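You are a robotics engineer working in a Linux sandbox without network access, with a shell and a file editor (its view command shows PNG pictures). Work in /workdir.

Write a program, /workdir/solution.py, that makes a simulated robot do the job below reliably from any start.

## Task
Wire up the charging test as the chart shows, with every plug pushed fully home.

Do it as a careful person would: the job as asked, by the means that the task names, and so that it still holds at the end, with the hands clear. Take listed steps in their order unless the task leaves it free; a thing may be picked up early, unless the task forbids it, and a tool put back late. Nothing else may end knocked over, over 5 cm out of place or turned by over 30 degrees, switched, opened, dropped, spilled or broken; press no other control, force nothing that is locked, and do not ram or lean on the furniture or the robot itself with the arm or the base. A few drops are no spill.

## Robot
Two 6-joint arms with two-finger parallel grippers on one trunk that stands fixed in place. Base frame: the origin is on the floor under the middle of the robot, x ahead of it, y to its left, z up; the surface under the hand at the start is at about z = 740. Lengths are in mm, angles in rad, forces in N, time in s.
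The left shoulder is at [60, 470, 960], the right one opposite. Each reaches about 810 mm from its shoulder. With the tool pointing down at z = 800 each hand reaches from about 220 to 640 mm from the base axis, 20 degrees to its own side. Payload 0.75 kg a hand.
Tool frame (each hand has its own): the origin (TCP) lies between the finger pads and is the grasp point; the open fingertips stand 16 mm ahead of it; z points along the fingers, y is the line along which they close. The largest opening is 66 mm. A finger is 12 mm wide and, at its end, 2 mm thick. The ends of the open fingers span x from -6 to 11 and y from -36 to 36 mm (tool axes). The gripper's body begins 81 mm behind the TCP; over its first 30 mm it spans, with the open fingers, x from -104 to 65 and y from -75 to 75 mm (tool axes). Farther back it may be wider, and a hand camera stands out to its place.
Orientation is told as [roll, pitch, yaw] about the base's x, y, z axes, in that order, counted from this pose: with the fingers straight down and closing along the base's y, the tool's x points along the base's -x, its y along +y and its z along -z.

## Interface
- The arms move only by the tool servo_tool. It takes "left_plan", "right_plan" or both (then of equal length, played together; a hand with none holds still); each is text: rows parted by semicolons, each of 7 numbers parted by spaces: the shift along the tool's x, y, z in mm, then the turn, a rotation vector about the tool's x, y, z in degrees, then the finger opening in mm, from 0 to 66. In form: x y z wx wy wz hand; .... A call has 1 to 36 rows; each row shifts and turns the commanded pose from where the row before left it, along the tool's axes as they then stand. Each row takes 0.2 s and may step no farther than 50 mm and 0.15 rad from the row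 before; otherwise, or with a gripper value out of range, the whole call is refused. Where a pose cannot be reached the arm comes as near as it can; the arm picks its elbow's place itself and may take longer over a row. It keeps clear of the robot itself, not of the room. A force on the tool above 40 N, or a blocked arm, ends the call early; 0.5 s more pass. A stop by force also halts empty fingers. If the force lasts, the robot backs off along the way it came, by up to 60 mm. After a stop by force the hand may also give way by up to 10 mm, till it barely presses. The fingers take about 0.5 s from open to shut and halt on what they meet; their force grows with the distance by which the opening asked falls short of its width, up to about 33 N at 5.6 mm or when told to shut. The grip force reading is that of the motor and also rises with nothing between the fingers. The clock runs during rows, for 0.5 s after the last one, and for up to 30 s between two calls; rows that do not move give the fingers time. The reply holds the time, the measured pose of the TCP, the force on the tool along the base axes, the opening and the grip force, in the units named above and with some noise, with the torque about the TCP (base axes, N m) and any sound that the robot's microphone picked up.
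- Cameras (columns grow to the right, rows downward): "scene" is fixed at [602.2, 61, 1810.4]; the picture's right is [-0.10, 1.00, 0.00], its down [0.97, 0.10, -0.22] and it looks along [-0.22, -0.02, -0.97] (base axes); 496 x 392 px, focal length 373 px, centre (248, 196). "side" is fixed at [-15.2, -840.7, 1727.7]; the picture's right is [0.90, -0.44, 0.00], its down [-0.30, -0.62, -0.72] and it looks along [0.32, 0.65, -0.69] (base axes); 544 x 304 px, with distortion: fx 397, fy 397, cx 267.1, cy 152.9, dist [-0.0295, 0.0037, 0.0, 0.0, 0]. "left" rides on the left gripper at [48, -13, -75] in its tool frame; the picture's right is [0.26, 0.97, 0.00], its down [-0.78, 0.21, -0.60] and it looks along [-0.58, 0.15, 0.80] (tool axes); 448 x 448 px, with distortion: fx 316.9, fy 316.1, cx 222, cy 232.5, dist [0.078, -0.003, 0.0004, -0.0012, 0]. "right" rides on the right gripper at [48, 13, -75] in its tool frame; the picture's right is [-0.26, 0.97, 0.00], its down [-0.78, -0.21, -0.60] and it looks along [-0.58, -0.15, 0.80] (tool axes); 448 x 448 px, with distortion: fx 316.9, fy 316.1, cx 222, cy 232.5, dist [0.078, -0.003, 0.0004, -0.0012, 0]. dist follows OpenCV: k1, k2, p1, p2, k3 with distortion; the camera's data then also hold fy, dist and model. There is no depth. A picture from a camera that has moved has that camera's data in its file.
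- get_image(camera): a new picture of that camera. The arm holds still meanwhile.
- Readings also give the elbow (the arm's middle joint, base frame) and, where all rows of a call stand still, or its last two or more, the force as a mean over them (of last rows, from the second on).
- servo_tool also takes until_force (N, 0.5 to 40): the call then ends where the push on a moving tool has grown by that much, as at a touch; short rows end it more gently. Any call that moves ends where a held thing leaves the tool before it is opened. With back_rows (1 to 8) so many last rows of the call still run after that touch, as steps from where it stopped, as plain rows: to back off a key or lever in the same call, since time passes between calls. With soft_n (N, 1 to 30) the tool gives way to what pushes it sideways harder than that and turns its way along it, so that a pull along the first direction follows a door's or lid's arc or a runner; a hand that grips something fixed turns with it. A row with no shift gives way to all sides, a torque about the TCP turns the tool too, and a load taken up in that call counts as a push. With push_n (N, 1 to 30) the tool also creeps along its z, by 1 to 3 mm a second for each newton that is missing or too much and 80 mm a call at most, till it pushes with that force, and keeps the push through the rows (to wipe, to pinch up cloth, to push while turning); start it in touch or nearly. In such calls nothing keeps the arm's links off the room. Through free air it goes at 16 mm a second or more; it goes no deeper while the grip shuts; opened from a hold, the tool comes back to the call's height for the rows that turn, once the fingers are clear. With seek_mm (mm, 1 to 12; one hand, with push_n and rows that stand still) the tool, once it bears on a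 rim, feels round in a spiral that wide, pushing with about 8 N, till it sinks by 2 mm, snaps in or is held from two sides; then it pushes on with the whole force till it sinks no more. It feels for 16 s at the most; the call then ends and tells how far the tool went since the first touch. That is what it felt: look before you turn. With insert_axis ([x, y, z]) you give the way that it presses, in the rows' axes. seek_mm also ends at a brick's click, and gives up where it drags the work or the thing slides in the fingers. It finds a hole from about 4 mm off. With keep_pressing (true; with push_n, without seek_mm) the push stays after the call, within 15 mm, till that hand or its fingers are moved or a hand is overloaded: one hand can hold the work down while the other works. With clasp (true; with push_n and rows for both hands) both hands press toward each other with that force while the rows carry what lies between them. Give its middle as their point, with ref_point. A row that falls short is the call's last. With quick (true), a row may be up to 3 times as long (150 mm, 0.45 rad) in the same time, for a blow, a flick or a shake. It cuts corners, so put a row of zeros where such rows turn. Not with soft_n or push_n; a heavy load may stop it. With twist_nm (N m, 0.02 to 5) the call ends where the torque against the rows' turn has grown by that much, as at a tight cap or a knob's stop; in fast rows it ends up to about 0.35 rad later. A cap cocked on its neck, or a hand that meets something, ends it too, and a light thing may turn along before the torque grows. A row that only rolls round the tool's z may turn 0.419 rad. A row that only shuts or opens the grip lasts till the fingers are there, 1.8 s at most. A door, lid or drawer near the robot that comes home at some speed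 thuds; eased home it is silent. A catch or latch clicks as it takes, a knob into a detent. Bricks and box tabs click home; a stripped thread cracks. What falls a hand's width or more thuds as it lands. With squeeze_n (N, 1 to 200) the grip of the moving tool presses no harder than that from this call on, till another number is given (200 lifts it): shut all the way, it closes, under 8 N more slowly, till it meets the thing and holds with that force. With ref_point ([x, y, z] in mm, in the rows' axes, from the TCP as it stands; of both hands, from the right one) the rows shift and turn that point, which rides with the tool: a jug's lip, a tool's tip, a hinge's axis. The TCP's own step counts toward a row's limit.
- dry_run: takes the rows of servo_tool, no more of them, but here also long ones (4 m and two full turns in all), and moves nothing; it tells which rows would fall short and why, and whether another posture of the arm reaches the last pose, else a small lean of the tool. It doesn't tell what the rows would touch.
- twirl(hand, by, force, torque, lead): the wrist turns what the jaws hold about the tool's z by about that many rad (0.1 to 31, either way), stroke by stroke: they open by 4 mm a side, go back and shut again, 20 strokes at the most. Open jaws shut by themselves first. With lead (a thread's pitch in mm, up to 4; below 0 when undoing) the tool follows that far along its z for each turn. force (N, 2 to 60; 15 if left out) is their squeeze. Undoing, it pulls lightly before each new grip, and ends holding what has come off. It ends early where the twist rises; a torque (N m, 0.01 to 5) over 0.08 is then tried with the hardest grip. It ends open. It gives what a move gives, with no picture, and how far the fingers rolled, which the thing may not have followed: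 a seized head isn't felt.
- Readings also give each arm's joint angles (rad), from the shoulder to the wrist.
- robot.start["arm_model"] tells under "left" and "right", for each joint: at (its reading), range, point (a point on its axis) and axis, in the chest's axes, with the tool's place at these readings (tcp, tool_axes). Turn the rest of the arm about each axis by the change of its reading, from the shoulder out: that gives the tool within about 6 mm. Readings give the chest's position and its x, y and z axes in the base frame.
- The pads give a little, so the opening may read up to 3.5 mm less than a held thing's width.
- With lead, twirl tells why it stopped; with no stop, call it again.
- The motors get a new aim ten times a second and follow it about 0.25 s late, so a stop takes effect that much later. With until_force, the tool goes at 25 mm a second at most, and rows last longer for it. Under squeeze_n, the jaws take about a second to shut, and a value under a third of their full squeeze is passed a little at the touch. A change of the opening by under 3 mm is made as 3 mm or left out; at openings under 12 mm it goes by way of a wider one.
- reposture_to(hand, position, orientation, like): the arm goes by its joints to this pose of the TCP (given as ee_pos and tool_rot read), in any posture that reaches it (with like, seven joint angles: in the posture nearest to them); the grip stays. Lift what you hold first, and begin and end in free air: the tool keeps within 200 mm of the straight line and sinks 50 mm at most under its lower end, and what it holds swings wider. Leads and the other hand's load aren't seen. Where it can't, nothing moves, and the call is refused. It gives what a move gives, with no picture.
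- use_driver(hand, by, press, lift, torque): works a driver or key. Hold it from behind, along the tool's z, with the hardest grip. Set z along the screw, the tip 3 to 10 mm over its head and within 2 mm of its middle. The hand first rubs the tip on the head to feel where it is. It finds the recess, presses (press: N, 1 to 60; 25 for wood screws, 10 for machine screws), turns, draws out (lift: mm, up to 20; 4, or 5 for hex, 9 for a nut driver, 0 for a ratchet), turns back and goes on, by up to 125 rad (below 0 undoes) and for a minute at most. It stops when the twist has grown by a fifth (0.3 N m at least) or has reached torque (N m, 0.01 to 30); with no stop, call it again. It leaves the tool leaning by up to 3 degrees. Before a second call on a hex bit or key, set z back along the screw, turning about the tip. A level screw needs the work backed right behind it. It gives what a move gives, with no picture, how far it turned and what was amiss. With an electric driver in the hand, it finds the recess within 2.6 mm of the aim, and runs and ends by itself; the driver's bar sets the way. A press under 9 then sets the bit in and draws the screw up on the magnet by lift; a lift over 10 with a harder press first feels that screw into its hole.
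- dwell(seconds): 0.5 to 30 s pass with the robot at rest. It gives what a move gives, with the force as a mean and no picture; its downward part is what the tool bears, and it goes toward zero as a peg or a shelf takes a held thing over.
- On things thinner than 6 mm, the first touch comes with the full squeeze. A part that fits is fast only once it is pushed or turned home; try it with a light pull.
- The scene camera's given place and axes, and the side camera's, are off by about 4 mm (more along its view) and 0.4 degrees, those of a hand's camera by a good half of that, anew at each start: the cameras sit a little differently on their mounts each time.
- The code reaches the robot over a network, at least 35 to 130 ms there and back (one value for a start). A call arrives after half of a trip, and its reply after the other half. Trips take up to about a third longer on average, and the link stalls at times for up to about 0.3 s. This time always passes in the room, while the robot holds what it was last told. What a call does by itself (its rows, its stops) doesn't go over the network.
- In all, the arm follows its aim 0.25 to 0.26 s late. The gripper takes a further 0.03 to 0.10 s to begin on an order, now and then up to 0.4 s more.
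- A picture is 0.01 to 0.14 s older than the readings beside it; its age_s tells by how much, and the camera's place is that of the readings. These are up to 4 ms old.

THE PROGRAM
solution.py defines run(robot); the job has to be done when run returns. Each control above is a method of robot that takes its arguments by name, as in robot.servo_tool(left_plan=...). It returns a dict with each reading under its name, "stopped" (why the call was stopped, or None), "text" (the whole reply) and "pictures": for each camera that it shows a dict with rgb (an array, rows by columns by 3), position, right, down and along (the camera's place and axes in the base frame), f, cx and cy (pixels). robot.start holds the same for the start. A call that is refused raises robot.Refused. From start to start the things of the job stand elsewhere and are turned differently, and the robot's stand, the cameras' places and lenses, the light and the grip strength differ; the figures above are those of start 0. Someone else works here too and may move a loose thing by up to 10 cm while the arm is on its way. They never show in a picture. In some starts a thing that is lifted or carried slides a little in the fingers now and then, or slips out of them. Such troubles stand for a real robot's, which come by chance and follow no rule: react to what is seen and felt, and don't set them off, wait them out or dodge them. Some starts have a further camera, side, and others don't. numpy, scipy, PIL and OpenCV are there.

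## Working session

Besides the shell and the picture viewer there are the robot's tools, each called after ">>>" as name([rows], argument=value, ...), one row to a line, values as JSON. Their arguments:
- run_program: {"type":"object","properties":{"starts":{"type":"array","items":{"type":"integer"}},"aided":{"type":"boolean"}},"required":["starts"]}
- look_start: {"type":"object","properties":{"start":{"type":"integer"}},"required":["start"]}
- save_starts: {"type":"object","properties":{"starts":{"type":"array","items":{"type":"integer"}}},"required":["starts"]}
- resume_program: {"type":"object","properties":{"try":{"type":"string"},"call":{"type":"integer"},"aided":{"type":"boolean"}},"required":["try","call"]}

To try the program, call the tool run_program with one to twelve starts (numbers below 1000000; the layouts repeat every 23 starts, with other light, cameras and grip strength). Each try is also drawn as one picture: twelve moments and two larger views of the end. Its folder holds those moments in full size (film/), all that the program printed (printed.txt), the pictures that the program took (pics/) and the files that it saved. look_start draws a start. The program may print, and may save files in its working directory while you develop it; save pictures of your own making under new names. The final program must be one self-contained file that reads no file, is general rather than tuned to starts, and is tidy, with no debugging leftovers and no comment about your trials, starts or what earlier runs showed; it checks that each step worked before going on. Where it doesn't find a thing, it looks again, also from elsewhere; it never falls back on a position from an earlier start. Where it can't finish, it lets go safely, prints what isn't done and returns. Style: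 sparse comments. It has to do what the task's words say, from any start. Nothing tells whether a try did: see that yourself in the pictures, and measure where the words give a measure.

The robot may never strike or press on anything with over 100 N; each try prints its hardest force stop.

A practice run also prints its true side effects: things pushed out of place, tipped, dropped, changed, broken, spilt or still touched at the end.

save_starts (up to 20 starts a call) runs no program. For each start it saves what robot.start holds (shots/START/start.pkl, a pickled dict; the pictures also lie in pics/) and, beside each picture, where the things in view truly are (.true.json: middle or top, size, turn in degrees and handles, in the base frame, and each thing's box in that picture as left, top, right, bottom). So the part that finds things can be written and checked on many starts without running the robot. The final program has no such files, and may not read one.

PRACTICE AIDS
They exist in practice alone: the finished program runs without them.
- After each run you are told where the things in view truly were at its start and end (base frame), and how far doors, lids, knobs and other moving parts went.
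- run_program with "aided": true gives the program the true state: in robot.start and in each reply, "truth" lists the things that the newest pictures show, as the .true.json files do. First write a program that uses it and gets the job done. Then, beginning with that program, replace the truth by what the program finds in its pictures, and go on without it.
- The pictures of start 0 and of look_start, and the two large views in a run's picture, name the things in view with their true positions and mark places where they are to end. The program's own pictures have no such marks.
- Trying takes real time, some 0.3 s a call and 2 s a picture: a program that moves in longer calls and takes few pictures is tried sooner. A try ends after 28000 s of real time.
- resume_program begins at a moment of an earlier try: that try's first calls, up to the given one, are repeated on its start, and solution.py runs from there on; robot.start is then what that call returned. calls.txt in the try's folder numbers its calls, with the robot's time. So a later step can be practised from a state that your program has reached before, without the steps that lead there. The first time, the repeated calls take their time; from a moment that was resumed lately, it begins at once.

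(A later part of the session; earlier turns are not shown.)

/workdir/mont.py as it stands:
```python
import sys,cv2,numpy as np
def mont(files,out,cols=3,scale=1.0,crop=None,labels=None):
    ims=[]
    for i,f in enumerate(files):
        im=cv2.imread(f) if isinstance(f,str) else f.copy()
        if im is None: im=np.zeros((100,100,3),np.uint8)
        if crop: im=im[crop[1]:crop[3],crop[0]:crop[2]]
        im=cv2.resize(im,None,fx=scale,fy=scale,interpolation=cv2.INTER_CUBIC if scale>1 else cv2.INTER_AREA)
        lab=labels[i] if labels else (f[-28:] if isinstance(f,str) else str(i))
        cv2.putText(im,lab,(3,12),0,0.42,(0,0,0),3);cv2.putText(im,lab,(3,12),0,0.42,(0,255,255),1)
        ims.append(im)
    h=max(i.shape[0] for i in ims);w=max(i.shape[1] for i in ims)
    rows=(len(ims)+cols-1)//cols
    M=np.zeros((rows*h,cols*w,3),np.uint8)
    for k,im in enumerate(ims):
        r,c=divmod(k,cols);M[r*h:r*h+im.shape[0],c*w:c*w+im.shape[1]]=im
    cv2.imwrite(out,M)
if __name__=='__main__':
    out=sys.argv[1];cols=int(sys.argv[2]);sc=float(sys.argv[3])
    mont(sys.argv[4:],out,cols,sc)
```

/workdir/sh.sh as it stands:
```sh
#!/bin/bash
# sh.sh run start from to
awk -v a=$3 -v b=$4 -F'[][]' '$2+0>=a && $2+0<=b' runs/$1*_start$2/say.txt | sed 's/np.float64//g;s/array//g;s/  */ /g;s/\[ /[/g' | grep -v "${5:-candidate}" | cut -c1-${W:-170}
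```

```bash
cd /workdir && python3 - <<'E'
from tools import *
f=sorted(glob.glob('/workdir/runs/015_start0/s_*survey.jpg'))
k=[x for x in f if int(x.split('s_')[-1][:4]) in (80,114,153,191,231,294,334,373,415,459,542,712)]
mont(k,'v/a.jpg',2,0.68,crop=(60,0,1060,340))
E
```

```text
(no output)
```

View /workdir/v/a.jpg

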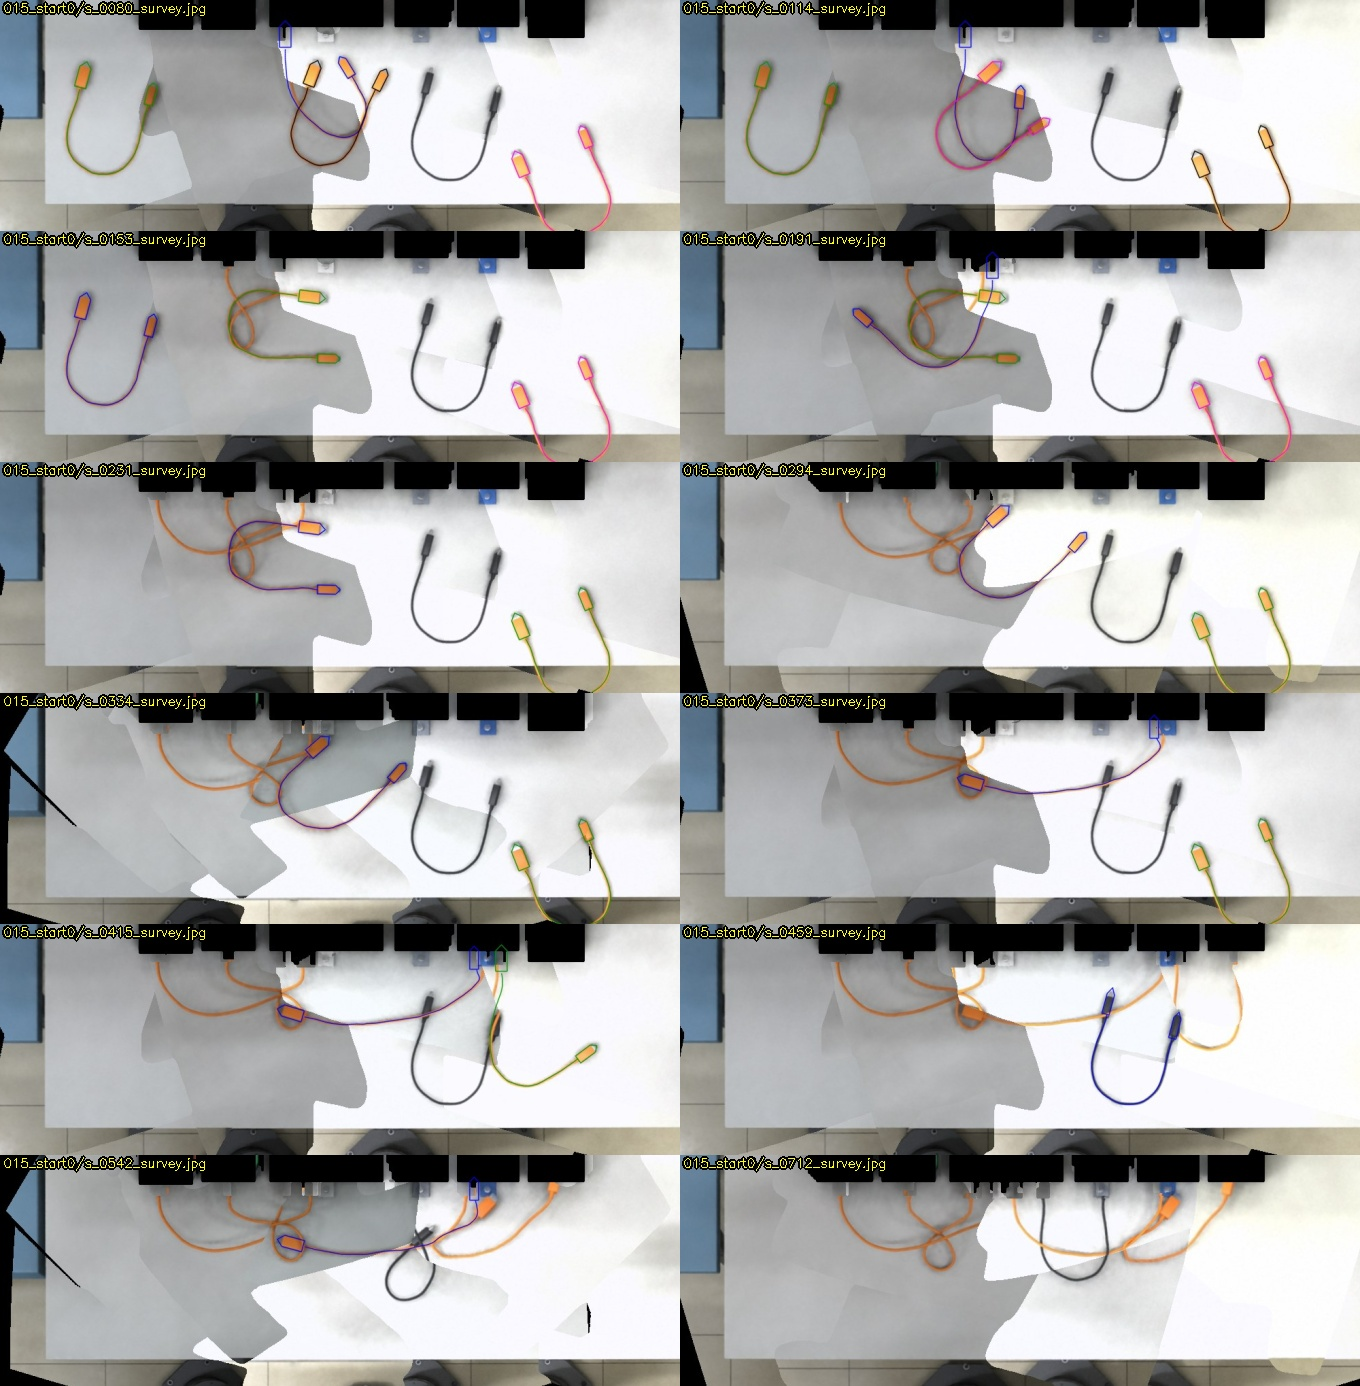

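```bash
cd /workdir && ./sh.sh 015 0 459 483 "candidate\|gap"; echo; ./sh.sh 015 7 710 735 "candidate\|gap"; echo; ./sh.sh 015 2 156 186 "candidate\|gap"; cat > pv.py <<'E'
from tools import *
import sys
def files(run,s,a,b,kinds=None):
    f=sorted(glob.glob(f'/workdir/runs/{run}*_start{s}/s_*.jpg'))
    return [x for x in f if a<=int(x.split('s_')[-1][:4])<=b and (not kinds or any(k in x for k in kinds))]
def tile(f,w=400,h=330):
    im=cv2.imread(f)
    if 'survey' not in f: im=im[120:880,:]
    k=min(w/im.shape[1],h/im.shape[0]);return cv2.resize(im,None,fx=k,fy=k,interpolation=cv2.INTER_AREA)
def view(fs,cols=4,w=400,h=330): mont([tile(f,w,h) for f in fs],'v/a.jpg',cols,labels=[f.split('_start')[-1] for f in fs])
if __name__=='__main__':
    a=sys.argv[1:];fs=[]
    for spec in a:
        p=spec.split(':');fs+=files(p[0],p[1],int(p[2]),int(p[3]),p[4].split(',') if len(p)>4 else ['above','_at','hand','after'])
    view(fs,*((2,780,290) if 'survey' in fs[0] else (5,310,270) if len(fs)>12 else ()))
E
python3 pv.py 015:0:459:483 015:7:710:735 015:2:156:170
```

```text
[459] ===== ('SUPPLY OUT', 'HUB IN')
[459] lead (([-114., -228.]), -15, 0.59) (([-78., -130.]), -15, 0.52) cost 32 margin 43 [(294.0), (294.0)]
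[459] pick right round [-114.38 -228.12 5.47] tilt 40 0 rating 0.65 4 7 False [0.87 0.26 2.06 -0.94 0.75 1.88]
[462] absorb right n 60 blur 1.0 share 0.65
[462] above 0.83 True [3.93 -1.14 -0.22 -2.43 -0.03 -0.39]
[467] at miss 1.9 share 0.94 [0.45 2.44 0.35 0.77 0.1 2.38] [-1.47 -0.77 -0.72 -0.24 0.18 0.14]
[468] width 10.1 11.0
[469] hand 1.00 [0.18 -0.36 0.36 0.17 -0.06 -0.14] w 10.1
[471] REPLY None ['heard: pop']
[472] hand 0.95 [0.06 0.6 -0.02 0.28 -0.17 -0.71] w 11.3
[474] hand 0.75 [0.02 0.03 -0.02 0.01 0.1 -0.01] w 11.3
[476] tap 0 aim [0. 0.] drift [0. 0.] from [-2.9 -1.2 0.08] landed [3.17 -2.02 0.08] [-8.1 -1.3 0. ]
[477] press 15 [5.41 -1.92 0.21] [-14.4 -1.9 0.5]
[478] press 19 [6.91 -1.52 0.06] [-17.9 -0.8 0.1]
[479] REPLY None ['heard: snap']
[479] press 23 [10.63 -1.73 0.39] [-21.9 -3. -2.8]
[483] SEATED SUPPLY OUT

[710] ===== ('SUPPLY OUT', 'HUB IN')
[710] lead (([-182., -123.]), 45, 0.54) (([-113., -239.]), 38, 0.46) cost 35 margin 40 [(291.0), (291.0)]
[710] pick right round [-113.46 -238.64 5.4 ] tilt 15 0 rating 0.55 -2 7 True [0.67 0.31 1.82 -0.03 0.72 0.04]
[712] absorb right n 281 blur 1.3 share 0.60
[712] above 0.85 True [5.11 3.56 -0.07 -0.62 -1.7 -0.44]
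[719] at miss 1.4 share 0.87 [1.91 -1. -1.41 -0.79 -0.43 -0.7 ] [0.03 0.97 0.96 0.02 0.19 0.22]
[720] width 10.2 11.0
[721] hand 0.44 [0.58 -0.6 -0.14 -0.32 -0.15 0.98] w 10.2
[721] hand 0.60 [0.83 -0.47 0.16 -2.63 1.86 0.85] w 10.2
[721] absorb right n 146 blur 1.3 share 0.36
[722] REPLY None ['heard: pop']
[724] hand 0.80 [-0.29 0.45 -0.15 0.17 -0.39 -0.98] w 9.9
[724] absorb right n 137 blur 1.6 share 0.32
[726] hand 0.88 [-0.03 -0.1 -0.12 0.04 0.37 -0.13] w 9.9
[726] absorb right n 166 blur 1.6 share 0.52
[728] tap 0 aim [0. 0.] drift [0. 0.] from [-3.98 0.14 -0.27] landed [2.58 -0.49 0.49] [-6. 2.1 -2.4]
[729] press 15 [5.09 -0.68 0.5 ] [-16.8 -6.2 -3.6]
[730] press 19 [7.2 -0.79 0.42] [-22.2 -4.8 -0.5]
[731] REPLY None ['heard: snap']
[731] press 23 [11.43 -0.7 0.68] [-24.6 -3.7 -0.6]
[735] SEATED SUPPLY OUT

[156] absorb right n 54 blur 1.3 share 0.57
[156] ===== ('HUB 2', 'RED phone')
[156] lead ('HUB 2', 0, 1.0) (([-40., 144.]), 7, 0.91) cost 25 margin 38 [None, None]
[156] lead (([-139., -318.]), 26, 0.93) (([-92., -412.]), 26, 0.97) cost -1 margin 76 [(294.0), (294.0)]
[156] lead (([-62., 108.]), -29, 0.82) (([-112., 17.]), -28, 0.98) cost 2 margin 38 [(294.0), (294.0)]
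[156] pick left narrow [-39.88 144.23 3.82] tilt 40 0 rating 0.65 6 7 True [1.02 0.55 1.56 -0.86 0.88 1.7 ]
[159] above 0.58 True [-0.07 -0.3 0.13 -0.65 -0.23 -1.3 ]
[166] at miss 2.3 share 0.52 [0.61 -2.03 0.11 -0.07 -0.1 -0.07] [1.67 -0.09 1.48 -0.06 -0.37 -0.11]
[167] REPLY None ['heard: pop']
[167] width 12.0 13.0
[168] hand 0.17 [-0.02 0.18 -0.14 0.13 -0.01 0.18] w 12.0
[168] hand 0.77 [3.69 0.4 1.67 -0.63 2.87 0.21] w 12.0
[168] absorb left n 55 blur 1.5 share 0.35
[171] hand 1.00 [-0.36 -0.02 -0.47 0.26 -3.46 0. ] w 11.8
[173] hand 1.00 [0.01 0.06 0.01 -0.02 -0.33 0.01] w 11.8
[175] tap 0 aim [0. 0.] drift [0. 0.] from [-4.62 0.21 -0.95] landed [2.34 2.09 0.19] [-14.2 1.4 4.5]
[176] press 15 [2.4 2.14 0.14] [-20.8 2.6 4.8]
[177] press 19 [2.44 2.24 0.08] [-25.5 3.4 4.5]
[178] hand 1.00 [0. 0.02 -0.04 0.07 0.04 0.02] w 11.8
[178] seen [2.34 2.34 0.33]
[180] tap 1 aim [0. 0.] drift [1.05 0.1 ] from [-3.04 -2.29 0.29] landed [1.85 -0.9 0.58] [-11. 1.5 1.8]
[181] press 15 [3.89 -0.07 0.81] [-17.5 2.7 2.4]
[182] REPLY None ['heard: snap']
[182] press 19 [7.18 0.88 2.41] [-18.5 -0.3 2.1]
[186] SEATED RED phone
```

View /workdir/v/a.jpg

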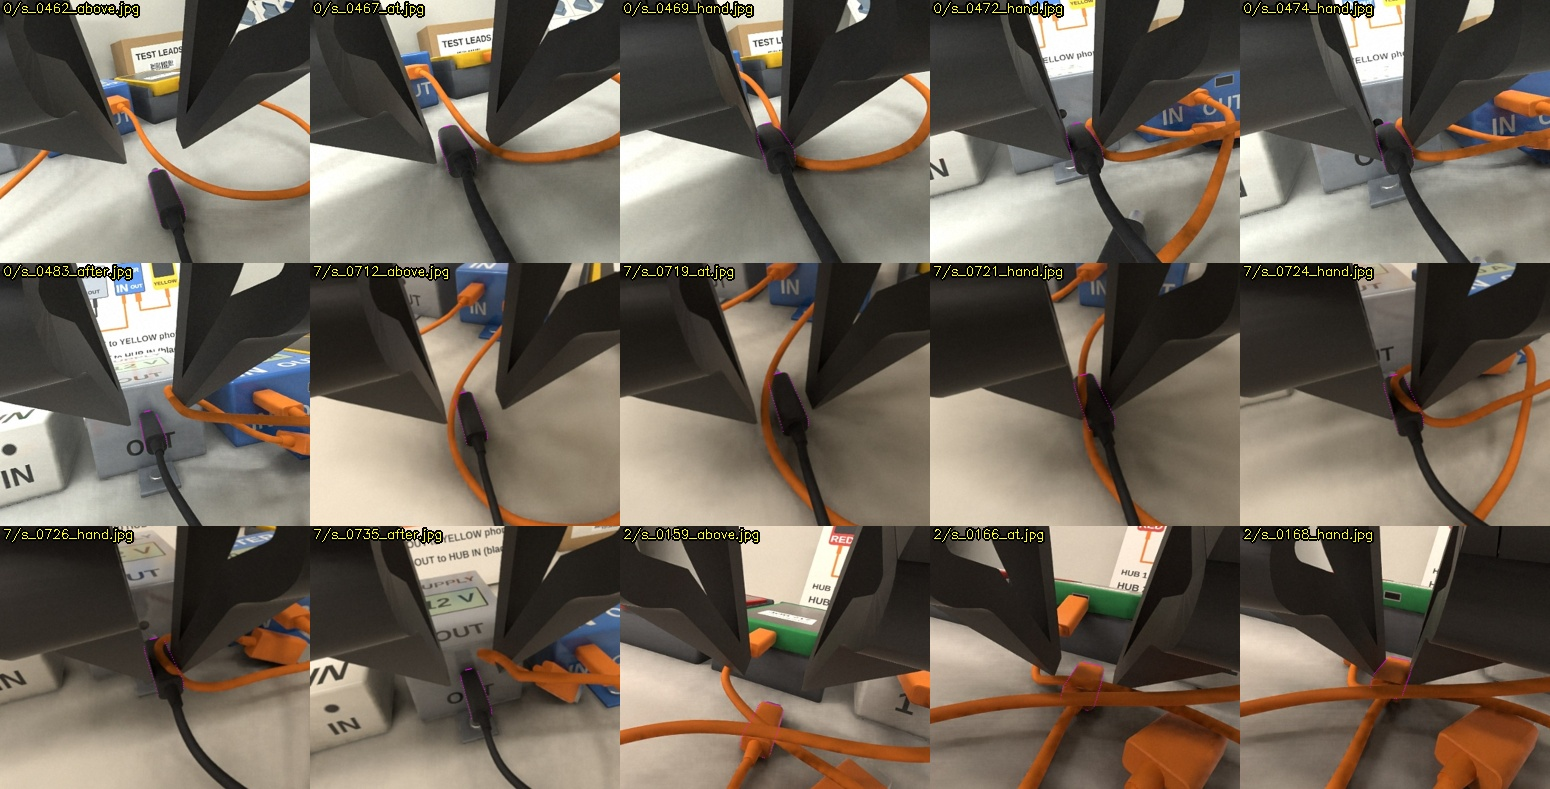

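```bash
cd /workdir && wc -l src/*.py && cat mk.sh sh.sh && cat src/a_base.py src/b_view.py
```

```text
  210 src/a_base.py
  212 src/b_view.py
  408 src/c_arm.py
  265 src/d_find.py
   41 src/dbg.py
  169 src/e_hand.py
  279 src/f_job.py
   53 src/x1.py
   83 src/x2.py
   48 src/x3.py
   92 src/x4.py
   22 src/y1.py
   13 src/y2.py
 1895 total
#!/bin/bash
cd /workdir; cat $(for f in "$@"; do echo src/$f*.py; done) src/dbg.py > solution.py; python3 -c "import solution"
#!/bin/bash
# sh.sh run start from to
awk -v a=$3 -v b=$4 -F'[][]' '$2+0>=a && $2+0<=b' runs/$1*_start$2/say.txt | sed 's/np.float64//g;s/array//g;s/  */ /g;s/\[ /[/g' | grep -v "${5:-candidate}" | cut -c1-${W:-170}
"""Wires up the charging test with two soft arms, guided by the hand cameras.

Lengths are in mm. Poses are (position, rotation matrix) in the bench frame: the origin lies on the
bench top under the front faces of the devices, x points into the sockets, y to the left, z up.
"""
import functools
import itertools
import math

import cv2
import numpy as np
from scipy.spatial.transform import Rotation

HANDS = ("left", "right")
EX, EY, EZ = np.eye(3)
TOOL_DOWN = np.diag([-1.0, 1.0, -1.0])


class Trouble(Exception):
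    """A step did not work and may be tried again."""


# ---------------------------------------------------------------- geometry

def rod(v):
    return cv2.Rodrigues(np.array(v, float))[0]


def unrod(R):
    return Rotation.from_matrix(R).as_rotvec()


def norm(v):
    return np.linalg.norm(v, axis=-1)


def unit(v):
    return v / np.maximum(norm(v), 1e-9)[..., None]


def wrap(a):
    return (a + math.pi) % (2 * math.pi) - math.pi


def turn(yaw):
    return rod(EZ * yaw)


def heading(R):
    return math.atan2(R[1, 0], R[0, 0])


def nearest_rotation(M):
    u, _, v = np.linalg.svd(np.array(M, float))
    return u @ v


def chain(a, b):
    return a[0] + a[1] @ b[0], a[1] @ b[1]


def inverse(a):
    return -a[1].T @ a[0], a[1].T


def shifted(a, d):
    return a[0] + d, a[1]


def nudged(a, d):
    return a[0] + d[:3], rod(d[3:]) @ a[1]


def gap(a, b):
    """The shift and turn that take pose b to pose a."""
    return np.r_[a[0] - b[0], unrod(a[1] @ b[1].T)]


def lean(tilt, yaw=0.0):
    """Tool orientation with the fingers leaning forward by tilt degrees."""
    return turn(yaw) @ rod(-EY * math.radians(tilt)) @ TOOL_DOWN


def spread(mm, deg):
    return np.r_[np.broadcast_to(mm, 3), np.radians(np.broadcast_to(deg, 3))]


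def pairs(*v):
    return np.array(v, float).reshape(-1, 2)


def oval(a, b, ra, rb, n=12, first=0, last=360):
    t = np.radians(np.linspace(first, last, n, endpoint=abs(last - first) < 360))
    return np.c_[a + ra * np.cos(t), b + rb * np.sin(t)]


def oblong(a, b, ra, rb):
    return pairs(a - ra, b - rb, a + ra, b - rb, a + ra, b + rb, a - ra, b + rb)


# ---------------------------------------------------------------- the equipment

SOCKET_Z = 36.0
PHONES = {"red": 255.0, "green": 163.0, "yellow": -318.0}
# name: plug that fits, y, number of the phone (0 for the screwed-down boxes)
SOCKETS = {
    "HUB 1": ("wide", 80.0, 0), "HUB 2": ("wide", 40.0, 0), "HUB 3": ("wide", 0.05, 0),
    "HUB IN": ("round", -39.9, 0), "SUPPLY OUT": ("round", -119.85, 0),
    "METER IN": ("narrow", -197.8, 0), "METER OUT": ("wide", -237.85, 0),
    "RED phone": ("narrow", 255.0, 1), "GREEN phone": ("narrow", 163.0, 2), "YELLOW phone": ("narrow", -318.0, 3),
}
CHART = [("HUB 1", "GREEN phone"), ("HUB 2", "RED phone"), ("HUB 3", "METER IN"),
         ("METER OUT", "YELLOW phone"), ("SUPPLY OUT", "HUB IN")]
# kind: half sizes of the body, radii of its long and end edges, length of the metal nose
PLUGS = {"wide": (np.array([15.0, 8.5, 4.5]), (2.3, 0.6), 9.0),
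         "narrow": (np.array([13.5, 6.5, 4.0]), (2.0, 0.5), 7.0),
         "round": (np.array([15.0, 5.5, 5.5]), (3.6, 1.2), 10.0)}
# depth, y, half width, height
BOXES = [(84, 20, 82, 50), (120, -120, 37, 60), (84, -218, 42, 50)] + [(155, y, 38, 41) for y in PHONES.values()]
SOLIDS = np.array([[[1.0, y - w, -1], [d, y + w, h - 0.8]] for d, y, w, h in BOXES])
# silhouette of a finger in the tool frame; y counts from its gripping face
FINGER = np.array([[14.77, 15.97, -16.5], [8.24, 2.06, 15.67], [8.24, -0.03, 15.67],
                   [-1.44, -0.15, 15.42], [-13.55, 3.25, -17.96]])
PINCH = np.array([3.4, 0.0, 15.55])

DARK = -np.ones(3) / 3
HUE = {"red": np.array([1, -0.5, -0.5]), "green": np.array([-0.6, 1, -0.4]),
       "yellow": np.array([0.6, 0.4, -1]), "blue": np.array([-0.8, -0.2, 1])}
# advance and outlines of the printed characters, 141 units high
GLYPHS = {
    "1": (114, [pairs(13, 0, 108, 0, 108, 21, 76, 21, 76, 141, 49, 141, 14, 118, 14, 96, 48, 117, 48, 21, 13, 21)]),
    "2": (114, [pairs(7, 0, 106, 0, 106, 23, 40, 23, 49, 35, 90, 71, 103, 96, 100, 123, 82, 140, 56, 143, 27, 136,
                      8, 103, 37, 101, 43, 116, 57, 121, 71, 116, 75, 102, 69, 87, 23, 43, 7, 20)]),
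    "3": (114, [pairs(5, 38, 20, 8, 56, -2, 93, 8, 107, 39, 98, 61, 73, 72, 95, 84, 103, 106, 90, 133, 56, 143,
                      22, 133, 7, 104, 35, 102, 41, 116, 55, 121, 70, 116, 74, 102, 68, 88, 41, 83, 41, 60,
                      71, 55, 78, 41, 72, 25, 56, 20, 41, 26, 33, 41)]),
    "I": (57, [pairs(14, 0, 43, 0, 43, 141, 14, 141)]),
    "N": (148, [pairs(14, 0, 40, 0, 39, 107, 100, 0, 134, 0, 134, 141, 108, 141, 109, 33, 47, 141, 14, 141)]),
    "O": (159, [oval(80, 70.5, 72.5, 74, 14), oval(80, 70.5, 42, 50.5)[::-1]]),
    "U": (148, [np.r_[oval(74, 54, 62, 57, 7, 180, 360), pairs(135, 141, 106, 141),
                      oval(74, 54, 32, 33, 5, 360, 180), pairs(42, 141, 12, 141)]]),
    "T": (125, [pairs(48, 0, 77, 0, 77, 118, 123, 118, 123, 141, 2, 141, 2, 118, 48, 118)]),
}


def word(text, middle, base, height, width):
    at, out = -sum(GLYPHS[c][0] for c in text) / 2, []
    for c in text:
        out += [(g + [at, 0]) * [width / 141, height / 141] + [middle, base] for g in GLYPHS[c][1]]
        at += GLYPHS[c][0]
    return out


class Landmarks:
    """Points along the printed and coloured edges of the devices, with the colour step across each."""

    def __init__(self):
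        self.rows = []
        light = np.array([0.7, 0.3, 0])
        mouths = {"wide": (6.75, 2.94), "narrow": (4.59, 1.6)}
        for kind, y, part in SOCKETS.values():
            z = SOCKET_Z - (0.2 if part else 0)
            mouth = oval(-y, z, 3.37, 3.37) if kind == "round" else oblong(-y, z, *mouths[kind])
            self.front([mouth], DARK, part, x=0.25 if part else 0, weight=2)
        for name in ("1", "2", "3", "IN"):
            y = SOCKETS["HUB " + name][1]
            self.front(word(name, -y - 0.21, 12.4, 11.62, 11.8), DARK)
            self.top(word(name, -y - 0.3, 6.64, 15.41, 15.61), 50, DARK)
        self.front(word("OUT", 119.7, 12.7, 11.04, 10.92), DARK)
        self.top(word("OUT", 119.83, 8.91, 11.08, 10.83), 60.05, DARK)
        self.top([oblong(119.83, 58.65, 25.28, 15.63)], 60.05, -DARK)
        self.top([oblong(217.81, 41.74, 28.39, 11.34)], 50.05, -DARK)
        self.front(word("IN", 197.78, 12.3, 11.79, 11.79) + word("OUT", 237.73, 12.67, 11.07, 10.9), light)
        self.top(word("IN", 197.77, 6.13, 16.27, 15.78) + word("OUT", 237.85, 8.58, 11.66, 10.87), 50.05, light)
        self.front([pairs(179, 0, 204, 0), pairs(232, 0, 257, 0)], HUE["blue"], weight=0.5)
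        for part, (colour, y) in enumerate(PHONES.items(), 1):
            self.front([pairs(-y - 36, 0, -y + 36, 0)], DARK, x=2.92, weight=0.5)
            self.front([pairs(-y - 26, 29.62, -y + 26, 29.62)], HUE[colour], part, x=0.25, weight=0.5)
            self.top([oblong(-y, 73.71, 30.72, 64.85)], 42.88, -HUE[colour], part, weight=0.5)
            self.top([oblong(-y, 44.32, 22.23, 13.5)], 43.1, -DARK, part)
        rows = np.array(self.rows)
        self.point, self.tangent, self.facing, self.step = np.split(rows[:, :12], 4, axis=1)
        self.part, self.weight = rows[:, 12].astype(int), rows[:, 13]

    def front(self, shapes, step, part=0, x=0.0, weight=1.0):
        for g in shapes:
            self.add(np.c_[np.full(len(g), x), -g[:, 0], g[:, 1]], [*-EX, *step, part, weight])

    def top(self, shapes, z, step, part=0, weight=1.0):
        for g in shapes:
            self.add(np.c_[g[:, 1], -g[:, 0], np.full(len(g), z)], [*EZ, *step, part, weight])

    def add(self, corners, tail):
        for a, b in zip(corners, corners[1:] if len(corners) == 2 else np.roll(corners, -1, 0)):
            length = norm(b - a)
            count = int(min(max(2, round(length / 1.6) - 1), length ** 0.62 + 1))
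            for u in np.linspace(1 / length, 1 - 1 / length, count) if length > 2.6 else [0.5]:
                self.rows.append([*(a + u * (b - a)), *((b - a) / length), *tail])

    def placed(self, phones):
        """Points and tangents with each phone shifted and turned in its cradle."""
        point, tangent = self.point.copy(), self.tangent.copy()
        for part, (y, (dx, dy, yaw)) in enumerate(zip(PHONES.values(), phones), 1):
            i, R = self.part == part, turn(yaw)
            point[i] = (point[i] - EY * y) @ R.T + [dx, y + dy, 0]
            tangent[i] = tangent[i] @ R.T
        return point, tangent


MARKS = Landmarks()


# ---------------------------------------------------------------- pictures

class View:
    """One picture with the pose of its camera (axes: right, down, along)."""

    def __init__(self, picture):
        self.rgb = np.ascontiguousarray(picture["rgb"])
        self.soft = cv2.GaussianBlur(self.rgb.astype(np.float32), (0, 0), 0.7)
        self.focal = np.array([picture["f"], picture.get("fy", picture["f"])])
        self.centre = np.array([picture["cx"], picture["cy"]]) - 0.5
        self.dist = np.array(picture.get("dist", np.zeros(5)), float)
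        axes = np.array([picture["right"], picture["down"], picture["along"]]).T
        self.pose = self.given = np.array(picture["position"], float), nearest_rotation(axes)
        self.size = np.array(self.rgb.shape[1::-1])
        self.free = np.ones(self.rgb.shape[:2], np.uint8)

    def pixels(self, local):
        depth = np.maximum(local[..., 2], 1e-3)
        x, y = local[..., 0] / depth, local[..., 1] / depth
        k1, k2, p1, p2 = self.dist[:4]
        r = np.minimum(x * x + y * y, 2.5)
        k = 1 + k1 * r + k2 * r * r
        bent = [x * k + 2 * p1 * x * y + p2 * (r + 2 * x * x), y * k + p1 * (r + 2 * y * y) + 2 * p2 * x * y]
        return np.clip(np.stack(bent, -1) * self.focal + self.centre, -1e4, 1e4)

    def project(self, points):
        return self.pixels((points - self.pose[0]) @ self.pose[1])

    def slopes(self, points):
        """Pixels per mm that each point moves: points by picture axes by space axes."""
        here = self.project(points)
        return np.stack([(self.project(points + 0.05 * a) - here) / 0.05 for a in np.eye(3)], -1)

    def shows(self, uv):
        ok = (uv > 3).all(-1) & (uv < self.size - 4).all(-1)
        i = np.where(ok[..., None], uv, 0).round().astype(int)
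        return ok & (self.free[i[..., 1], i[..., 0]] > 0)

    def sample(self, uv, image):
        uv = uv.astype(np.float32)
        return cv2.remap(image, uv[..., 0], uv[..., 1], cv2.INTER_LINEAR, borderMode=cv2.BORDER_REPLICATE)

    def edges(self, points, tangents):
        uv = self.project(points)
        return uv, unit(self.project(points + 0.2 * tangents) - uv)[:, ::-1] * [1, -1]

    def cover(self, points, margin):
        """Marks the part of the picture behind a convex solid as unusable."""
        hull = cv2.convexHull(self.project(points).round().astype(np.int32))
        cv2.fillConvexPoly(self.free, hull, 0)
        cv2.polylines(self.free, [hull], True, 0, 2 * margin + 1)

    def seek(self, uv, normals, steps, reach, image=None):
        """Offset along each normal to the best matching edge, and a weight from that edge's contrast."""
        along = np.arange(-reach - 1, reach + 1.01, 0.5)
        grid = uv[:, None] + normals[:, None] * along[None, :, None]
        side = (normals[:, ::-1] * [1, -1])[:, None]
        values = sum(self.sample(grid + side * a, self.soft if image is None else image) for a in (-0.8, 0, 0.8)) / 3
        rise = np.einsum("nkc,nc->nk", values[:, 2:] - values[:, :-2], steps)
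        rise /= 25 + values.max((1, 2))[:, None]
        along, mid = along[2:-2], rise[:, 1:-1]
        peak = (mid >= rise[:, 2:]) & (mid > rise[:, :-2])
        score = np.where(peak, np.minimum(mid, 0.12 + 0.2 * mid) * np.exp(-0.5 * (along / (0.7 * reach + 0.5)) ** 2), -1)
        i, row = score.argmax(1), np.arange(len(uv))
        a, b, c = rise[row, i], rise[row, i + 1], rise[row, i + 2]
        offset = along[i] + 0.25 * np.clip((a - c) / np.minimum(a - 2 * b + c, -1e-6), -1, 1)
        return offset, np.where(score.max(1) > 0, np.clip((b - 0.02) / 0.06, 0, 1), 0)

    def gradients(self, image=None):
        image = cv2.GaussianBlur(self.soft if image is None else image, (0, 0), 1.0)
        level = 8 * (cv2.dilate(image.max(2), np.ones((7, 7))) + 25)[..., None]
        gx, gy = cv2.Sobel(image, -1, 1, 0) / level, cv2.Sobel(image, -1, 0, 1) / level
        gain = self.free / (0.03 + np.sqrt((gx * gx + gy * gy).max(2)))
        return cv2.GaussianBlur(np.concatenate([gx, gy], 2) * gain[..., None], (0, 0), 0.8)

    def slide(self, uv, normals, steps, reach, rolls=(0,), zooms=(1,), image=None):
        """The edge points after the shift, roll and zoom that match the picture best."""
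        pad, middle, stride = reach + 60, uv.mean(0), 2 if reach > 12 else 1
        field = np.pad(self.gradients(image), ((pad, pad), (pad, pad), (0, 0)))
        some = np.linspace(0, len(uv) - 1, min(len(uv), 300)).astype(int)
        weights = np.c_[normals[:, :1] * steps, normals[:, 1:] * steps][some].astype(np.float32)
        best = (-np.inf, uv)
        for roll, zoom in itertools.product(rolls, zooms):
            moved = (uv - middle) @ turn(roll)[:2, :2].T * zoom + middle
            cells = np.clip(moved[some].round().astype(int), -50, self.size + 50) + pad
            total = sum(field[y - reach:y + reach + 1:stride, x - reach:x + reach + 1:stride] @ w
                        for (x, y), w in zip(cells, weights))
            at = np.unravel_index(total.argmax(), total.shape)
            if total[at] > best[0]:
                best = total[at], moved + np.array(at[::-1]) * stride - reach
        return best[1]


def hidden(points, eye, solids=SOLIDS):
    ray = eye - points
    ray = np.where(np.abs(ray) < 1e-6, 1e-6, ray)[:, None]
    a, b = (solids[None, :, 0] - points[:, None]) / ray, (solids[None, :, 1] - points[:, None]) / ray
    enter, leave = np.minimum(a, b).max(2), np.maximum(a, b).min(2)
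    return ((enter < leave) & (enter > 0) & (enter < 1)).any(1)


def within(points, solids, margin):
    points = points[:, None]
    return ((points > solids[:, 0] - margin) & (points < solids[:, 1] + margin)).all(2).any(1)


def robust(weights, errors, reach):
    return weights / (1 + (errors / (0.25 * reach)) ** 2) ** 1.5


def fit_pose(view, outline, pose, doubt, reaches, image=None, noise=0.7):
    """Moves a rigid thing till its outline lies on the picture's edges.

    outline(pose) gives points, tangents and colour steps; doubt is the covariance of the given pose.
    Returns the pose, its covariance and the share of the outline that was found.
    """
    first, prior = pose, np.linalg.inv(doubt)
    for reach in reaches:
        points, tangents, steps = outline(pose)
        uv, normals = view.edges(points, tangents)
        ok = view.shows(uv)
        if ok.sum() < 6:
            return first, doubt, 0.0
        offset, weight = view.seek(uv[ok], normals[ok], steps[ok], reach, image)
        pull = np.einsum("nk,nkj->nj", normals[ok], view.slopes(points[ok]))
        J, error = np.c_[pull, np.cross(points[ok] - pose[0], pull)], offset
        for _ in range(4):
            w = robust(weight, error, reach + 1) / noise ** 2
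            H = J.T @ (J * w[:, None]) + prior
            d = np.linalg.solve(H, J.T @ (w * offset) - prior @ gap(pose, first))
            error = offset - J @ d
        pose = nudged(pose, d)
    return pose, np.linalg.inv(H), float(((np.abs(error) < 1.0) & (weight > 0.2)).mean())


def finger_outline(width):
    points, tangents = [], []
    for side in (1, -1):
        corners = (FINGER + EY * width / 2) * [1, side, 1]
        for a, b, count in ((0, 1, 14), (2, 3, 8), (3, 4, 14)):
            points += [corners[a] + u * (corners[b] - corners[a]) for u in np.linspace(0.15, 0.85, count)]
            tangents += [unit(corners[b] - corners[a]) * side] * count
    return np.array(points), np.array(tangents)


def finger_solids(width):
    whole = np.r_[FINGER[1:4], [[19.5, 26, -40], [-22, 5.5, -42], [-22, 26, -42], [22, 5, -40]]]
    return [(whole + EY * width / 2) * [1, side, 1] for side in (1, -1)]


def find_mount(view, mount, width):
    """The hand camera's pose in the tool frame, from where it sees the fingers."""
    points, tangents = finger_outline(width)
    steps = np.tile(DARK, (len(points), 1))
    view.pose = mount
    uv, normals = view.edges(points, tangents)
    goal = view.slide(uv, normals, steps, 40, zooms=np.arange(0.88, 1.13, 0.015))
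    shift = np.zeros(3)
    for _ in range(3):
        error = goal - view.project(points + shift)
        shift += np.linalg.lstsq(view.slopes(points + shift).reshape(-1, 3), error.ravel(), rcond=None)[0]
    pose, _, share = fit_pose(view, lambda p: ((points - PINCH) @ p[1].T + p[0], tangents @ p[1].T, steps),
                              (PINCH + shift, np.eye(3)), np.diag(spread(3, 0.25) ** 2), (5, 3, 2, 2))
    return chain(shifted(inverse(pose), PINCH), mount), share


def orange(image):
    return np.minimum(image[..., 0] - image[..., 1], 1.3 * (image[..., 1] - image[..., 2]))


def plug_corners(kind, pose, grow=0.0):
    signs = np.array(list(itertools.product((-1, 1), repeat=3)))
    return (signs * (PLUGS[kind][0] + grow)) @ pose[1].T + pose[0]


def plug_outline(view, kind, pose):
    """Points along the silhouette of a plug's body, with tangents such that the normals point inward."""
    half, radii, _ = PLUGS[kind]
    eye, points, tangents = (view.pose[0] - pose[0]) @ pose[1], [], []
    for axis, sa, sb in itertools.product(range(3), (-1, 1), (-1, 1)):
        a, b, t, radius = (axis + 1) % 3, (axis + 2) % 3, np.eye(3)[axis], radii[axis > 0]
        core, span = half - radius, half[axis] - (radii[0] if axis else 1.5)
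        if (sa * eye[a] > core[a]) != (sb * eye[b] > core[b]):
            p = core * (sa * np.eye(3)[a] + sb * np.eye(3)[b])
            t = t * np.sign(np.cross(p - eye, t) @ p)
            for u in np.linspace(-span, span, (16, 14, 4)[axis]):
                points.append(p + radius * unit(np.cross(p - eye, t)) + u * t)
                tangents.append(t)
    points, tangents = np.array(points), np.array(tangents)
    stub = np.array([[[-half[0] - 8, -3.6, -3.6], [-half[0] - 0.1, 3.6, 3.6]], [[-half[0] - 30, -3, -5], [-half[0] - 8, 3, 2]]])
    ok = ~hidden(points, eye, stub)
    return points[ok] @ pose[1].T + pose[0], tangents[ok] @ pose[1].T


def fit_plug(view, kind, pose, doubt, reaches, search=0):
    image = -view.soft.mean(2, keepdims=True) if kind == "round" else np.clip(orange(view.soft), 0, None)[..., None]
    image = np.dstack([image, view.soft.max(2), view.soft.max(2)])

    def outline(pose):
        points, tangents = plug_outline(view, kind, pose)
        return points, tangents, np.tile(EX, (len(points), 1))

    if search:
        points, tangents, steps = outline(pose)
        uv, normals = view.edges(points, tangents)
        goal = view.slide(uv, normals, steps, search, rolls=np.radians([-12, -6, 0, 6, 12]), image=image)
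        J = view.slopes(points)
        J = np.concatenate([J, np.cross((points - pose[0])[:, None], J)], 2).reshape(-1, 6)
        pose = nudged(pose, np.linalg.solve(J.T @ J / 10 + np.linalg.inv(doubt), J.T @ (goal - uv).ravel() / 10))
    return fit_pose(view, outline, pose, doubt, reaches, image)
```

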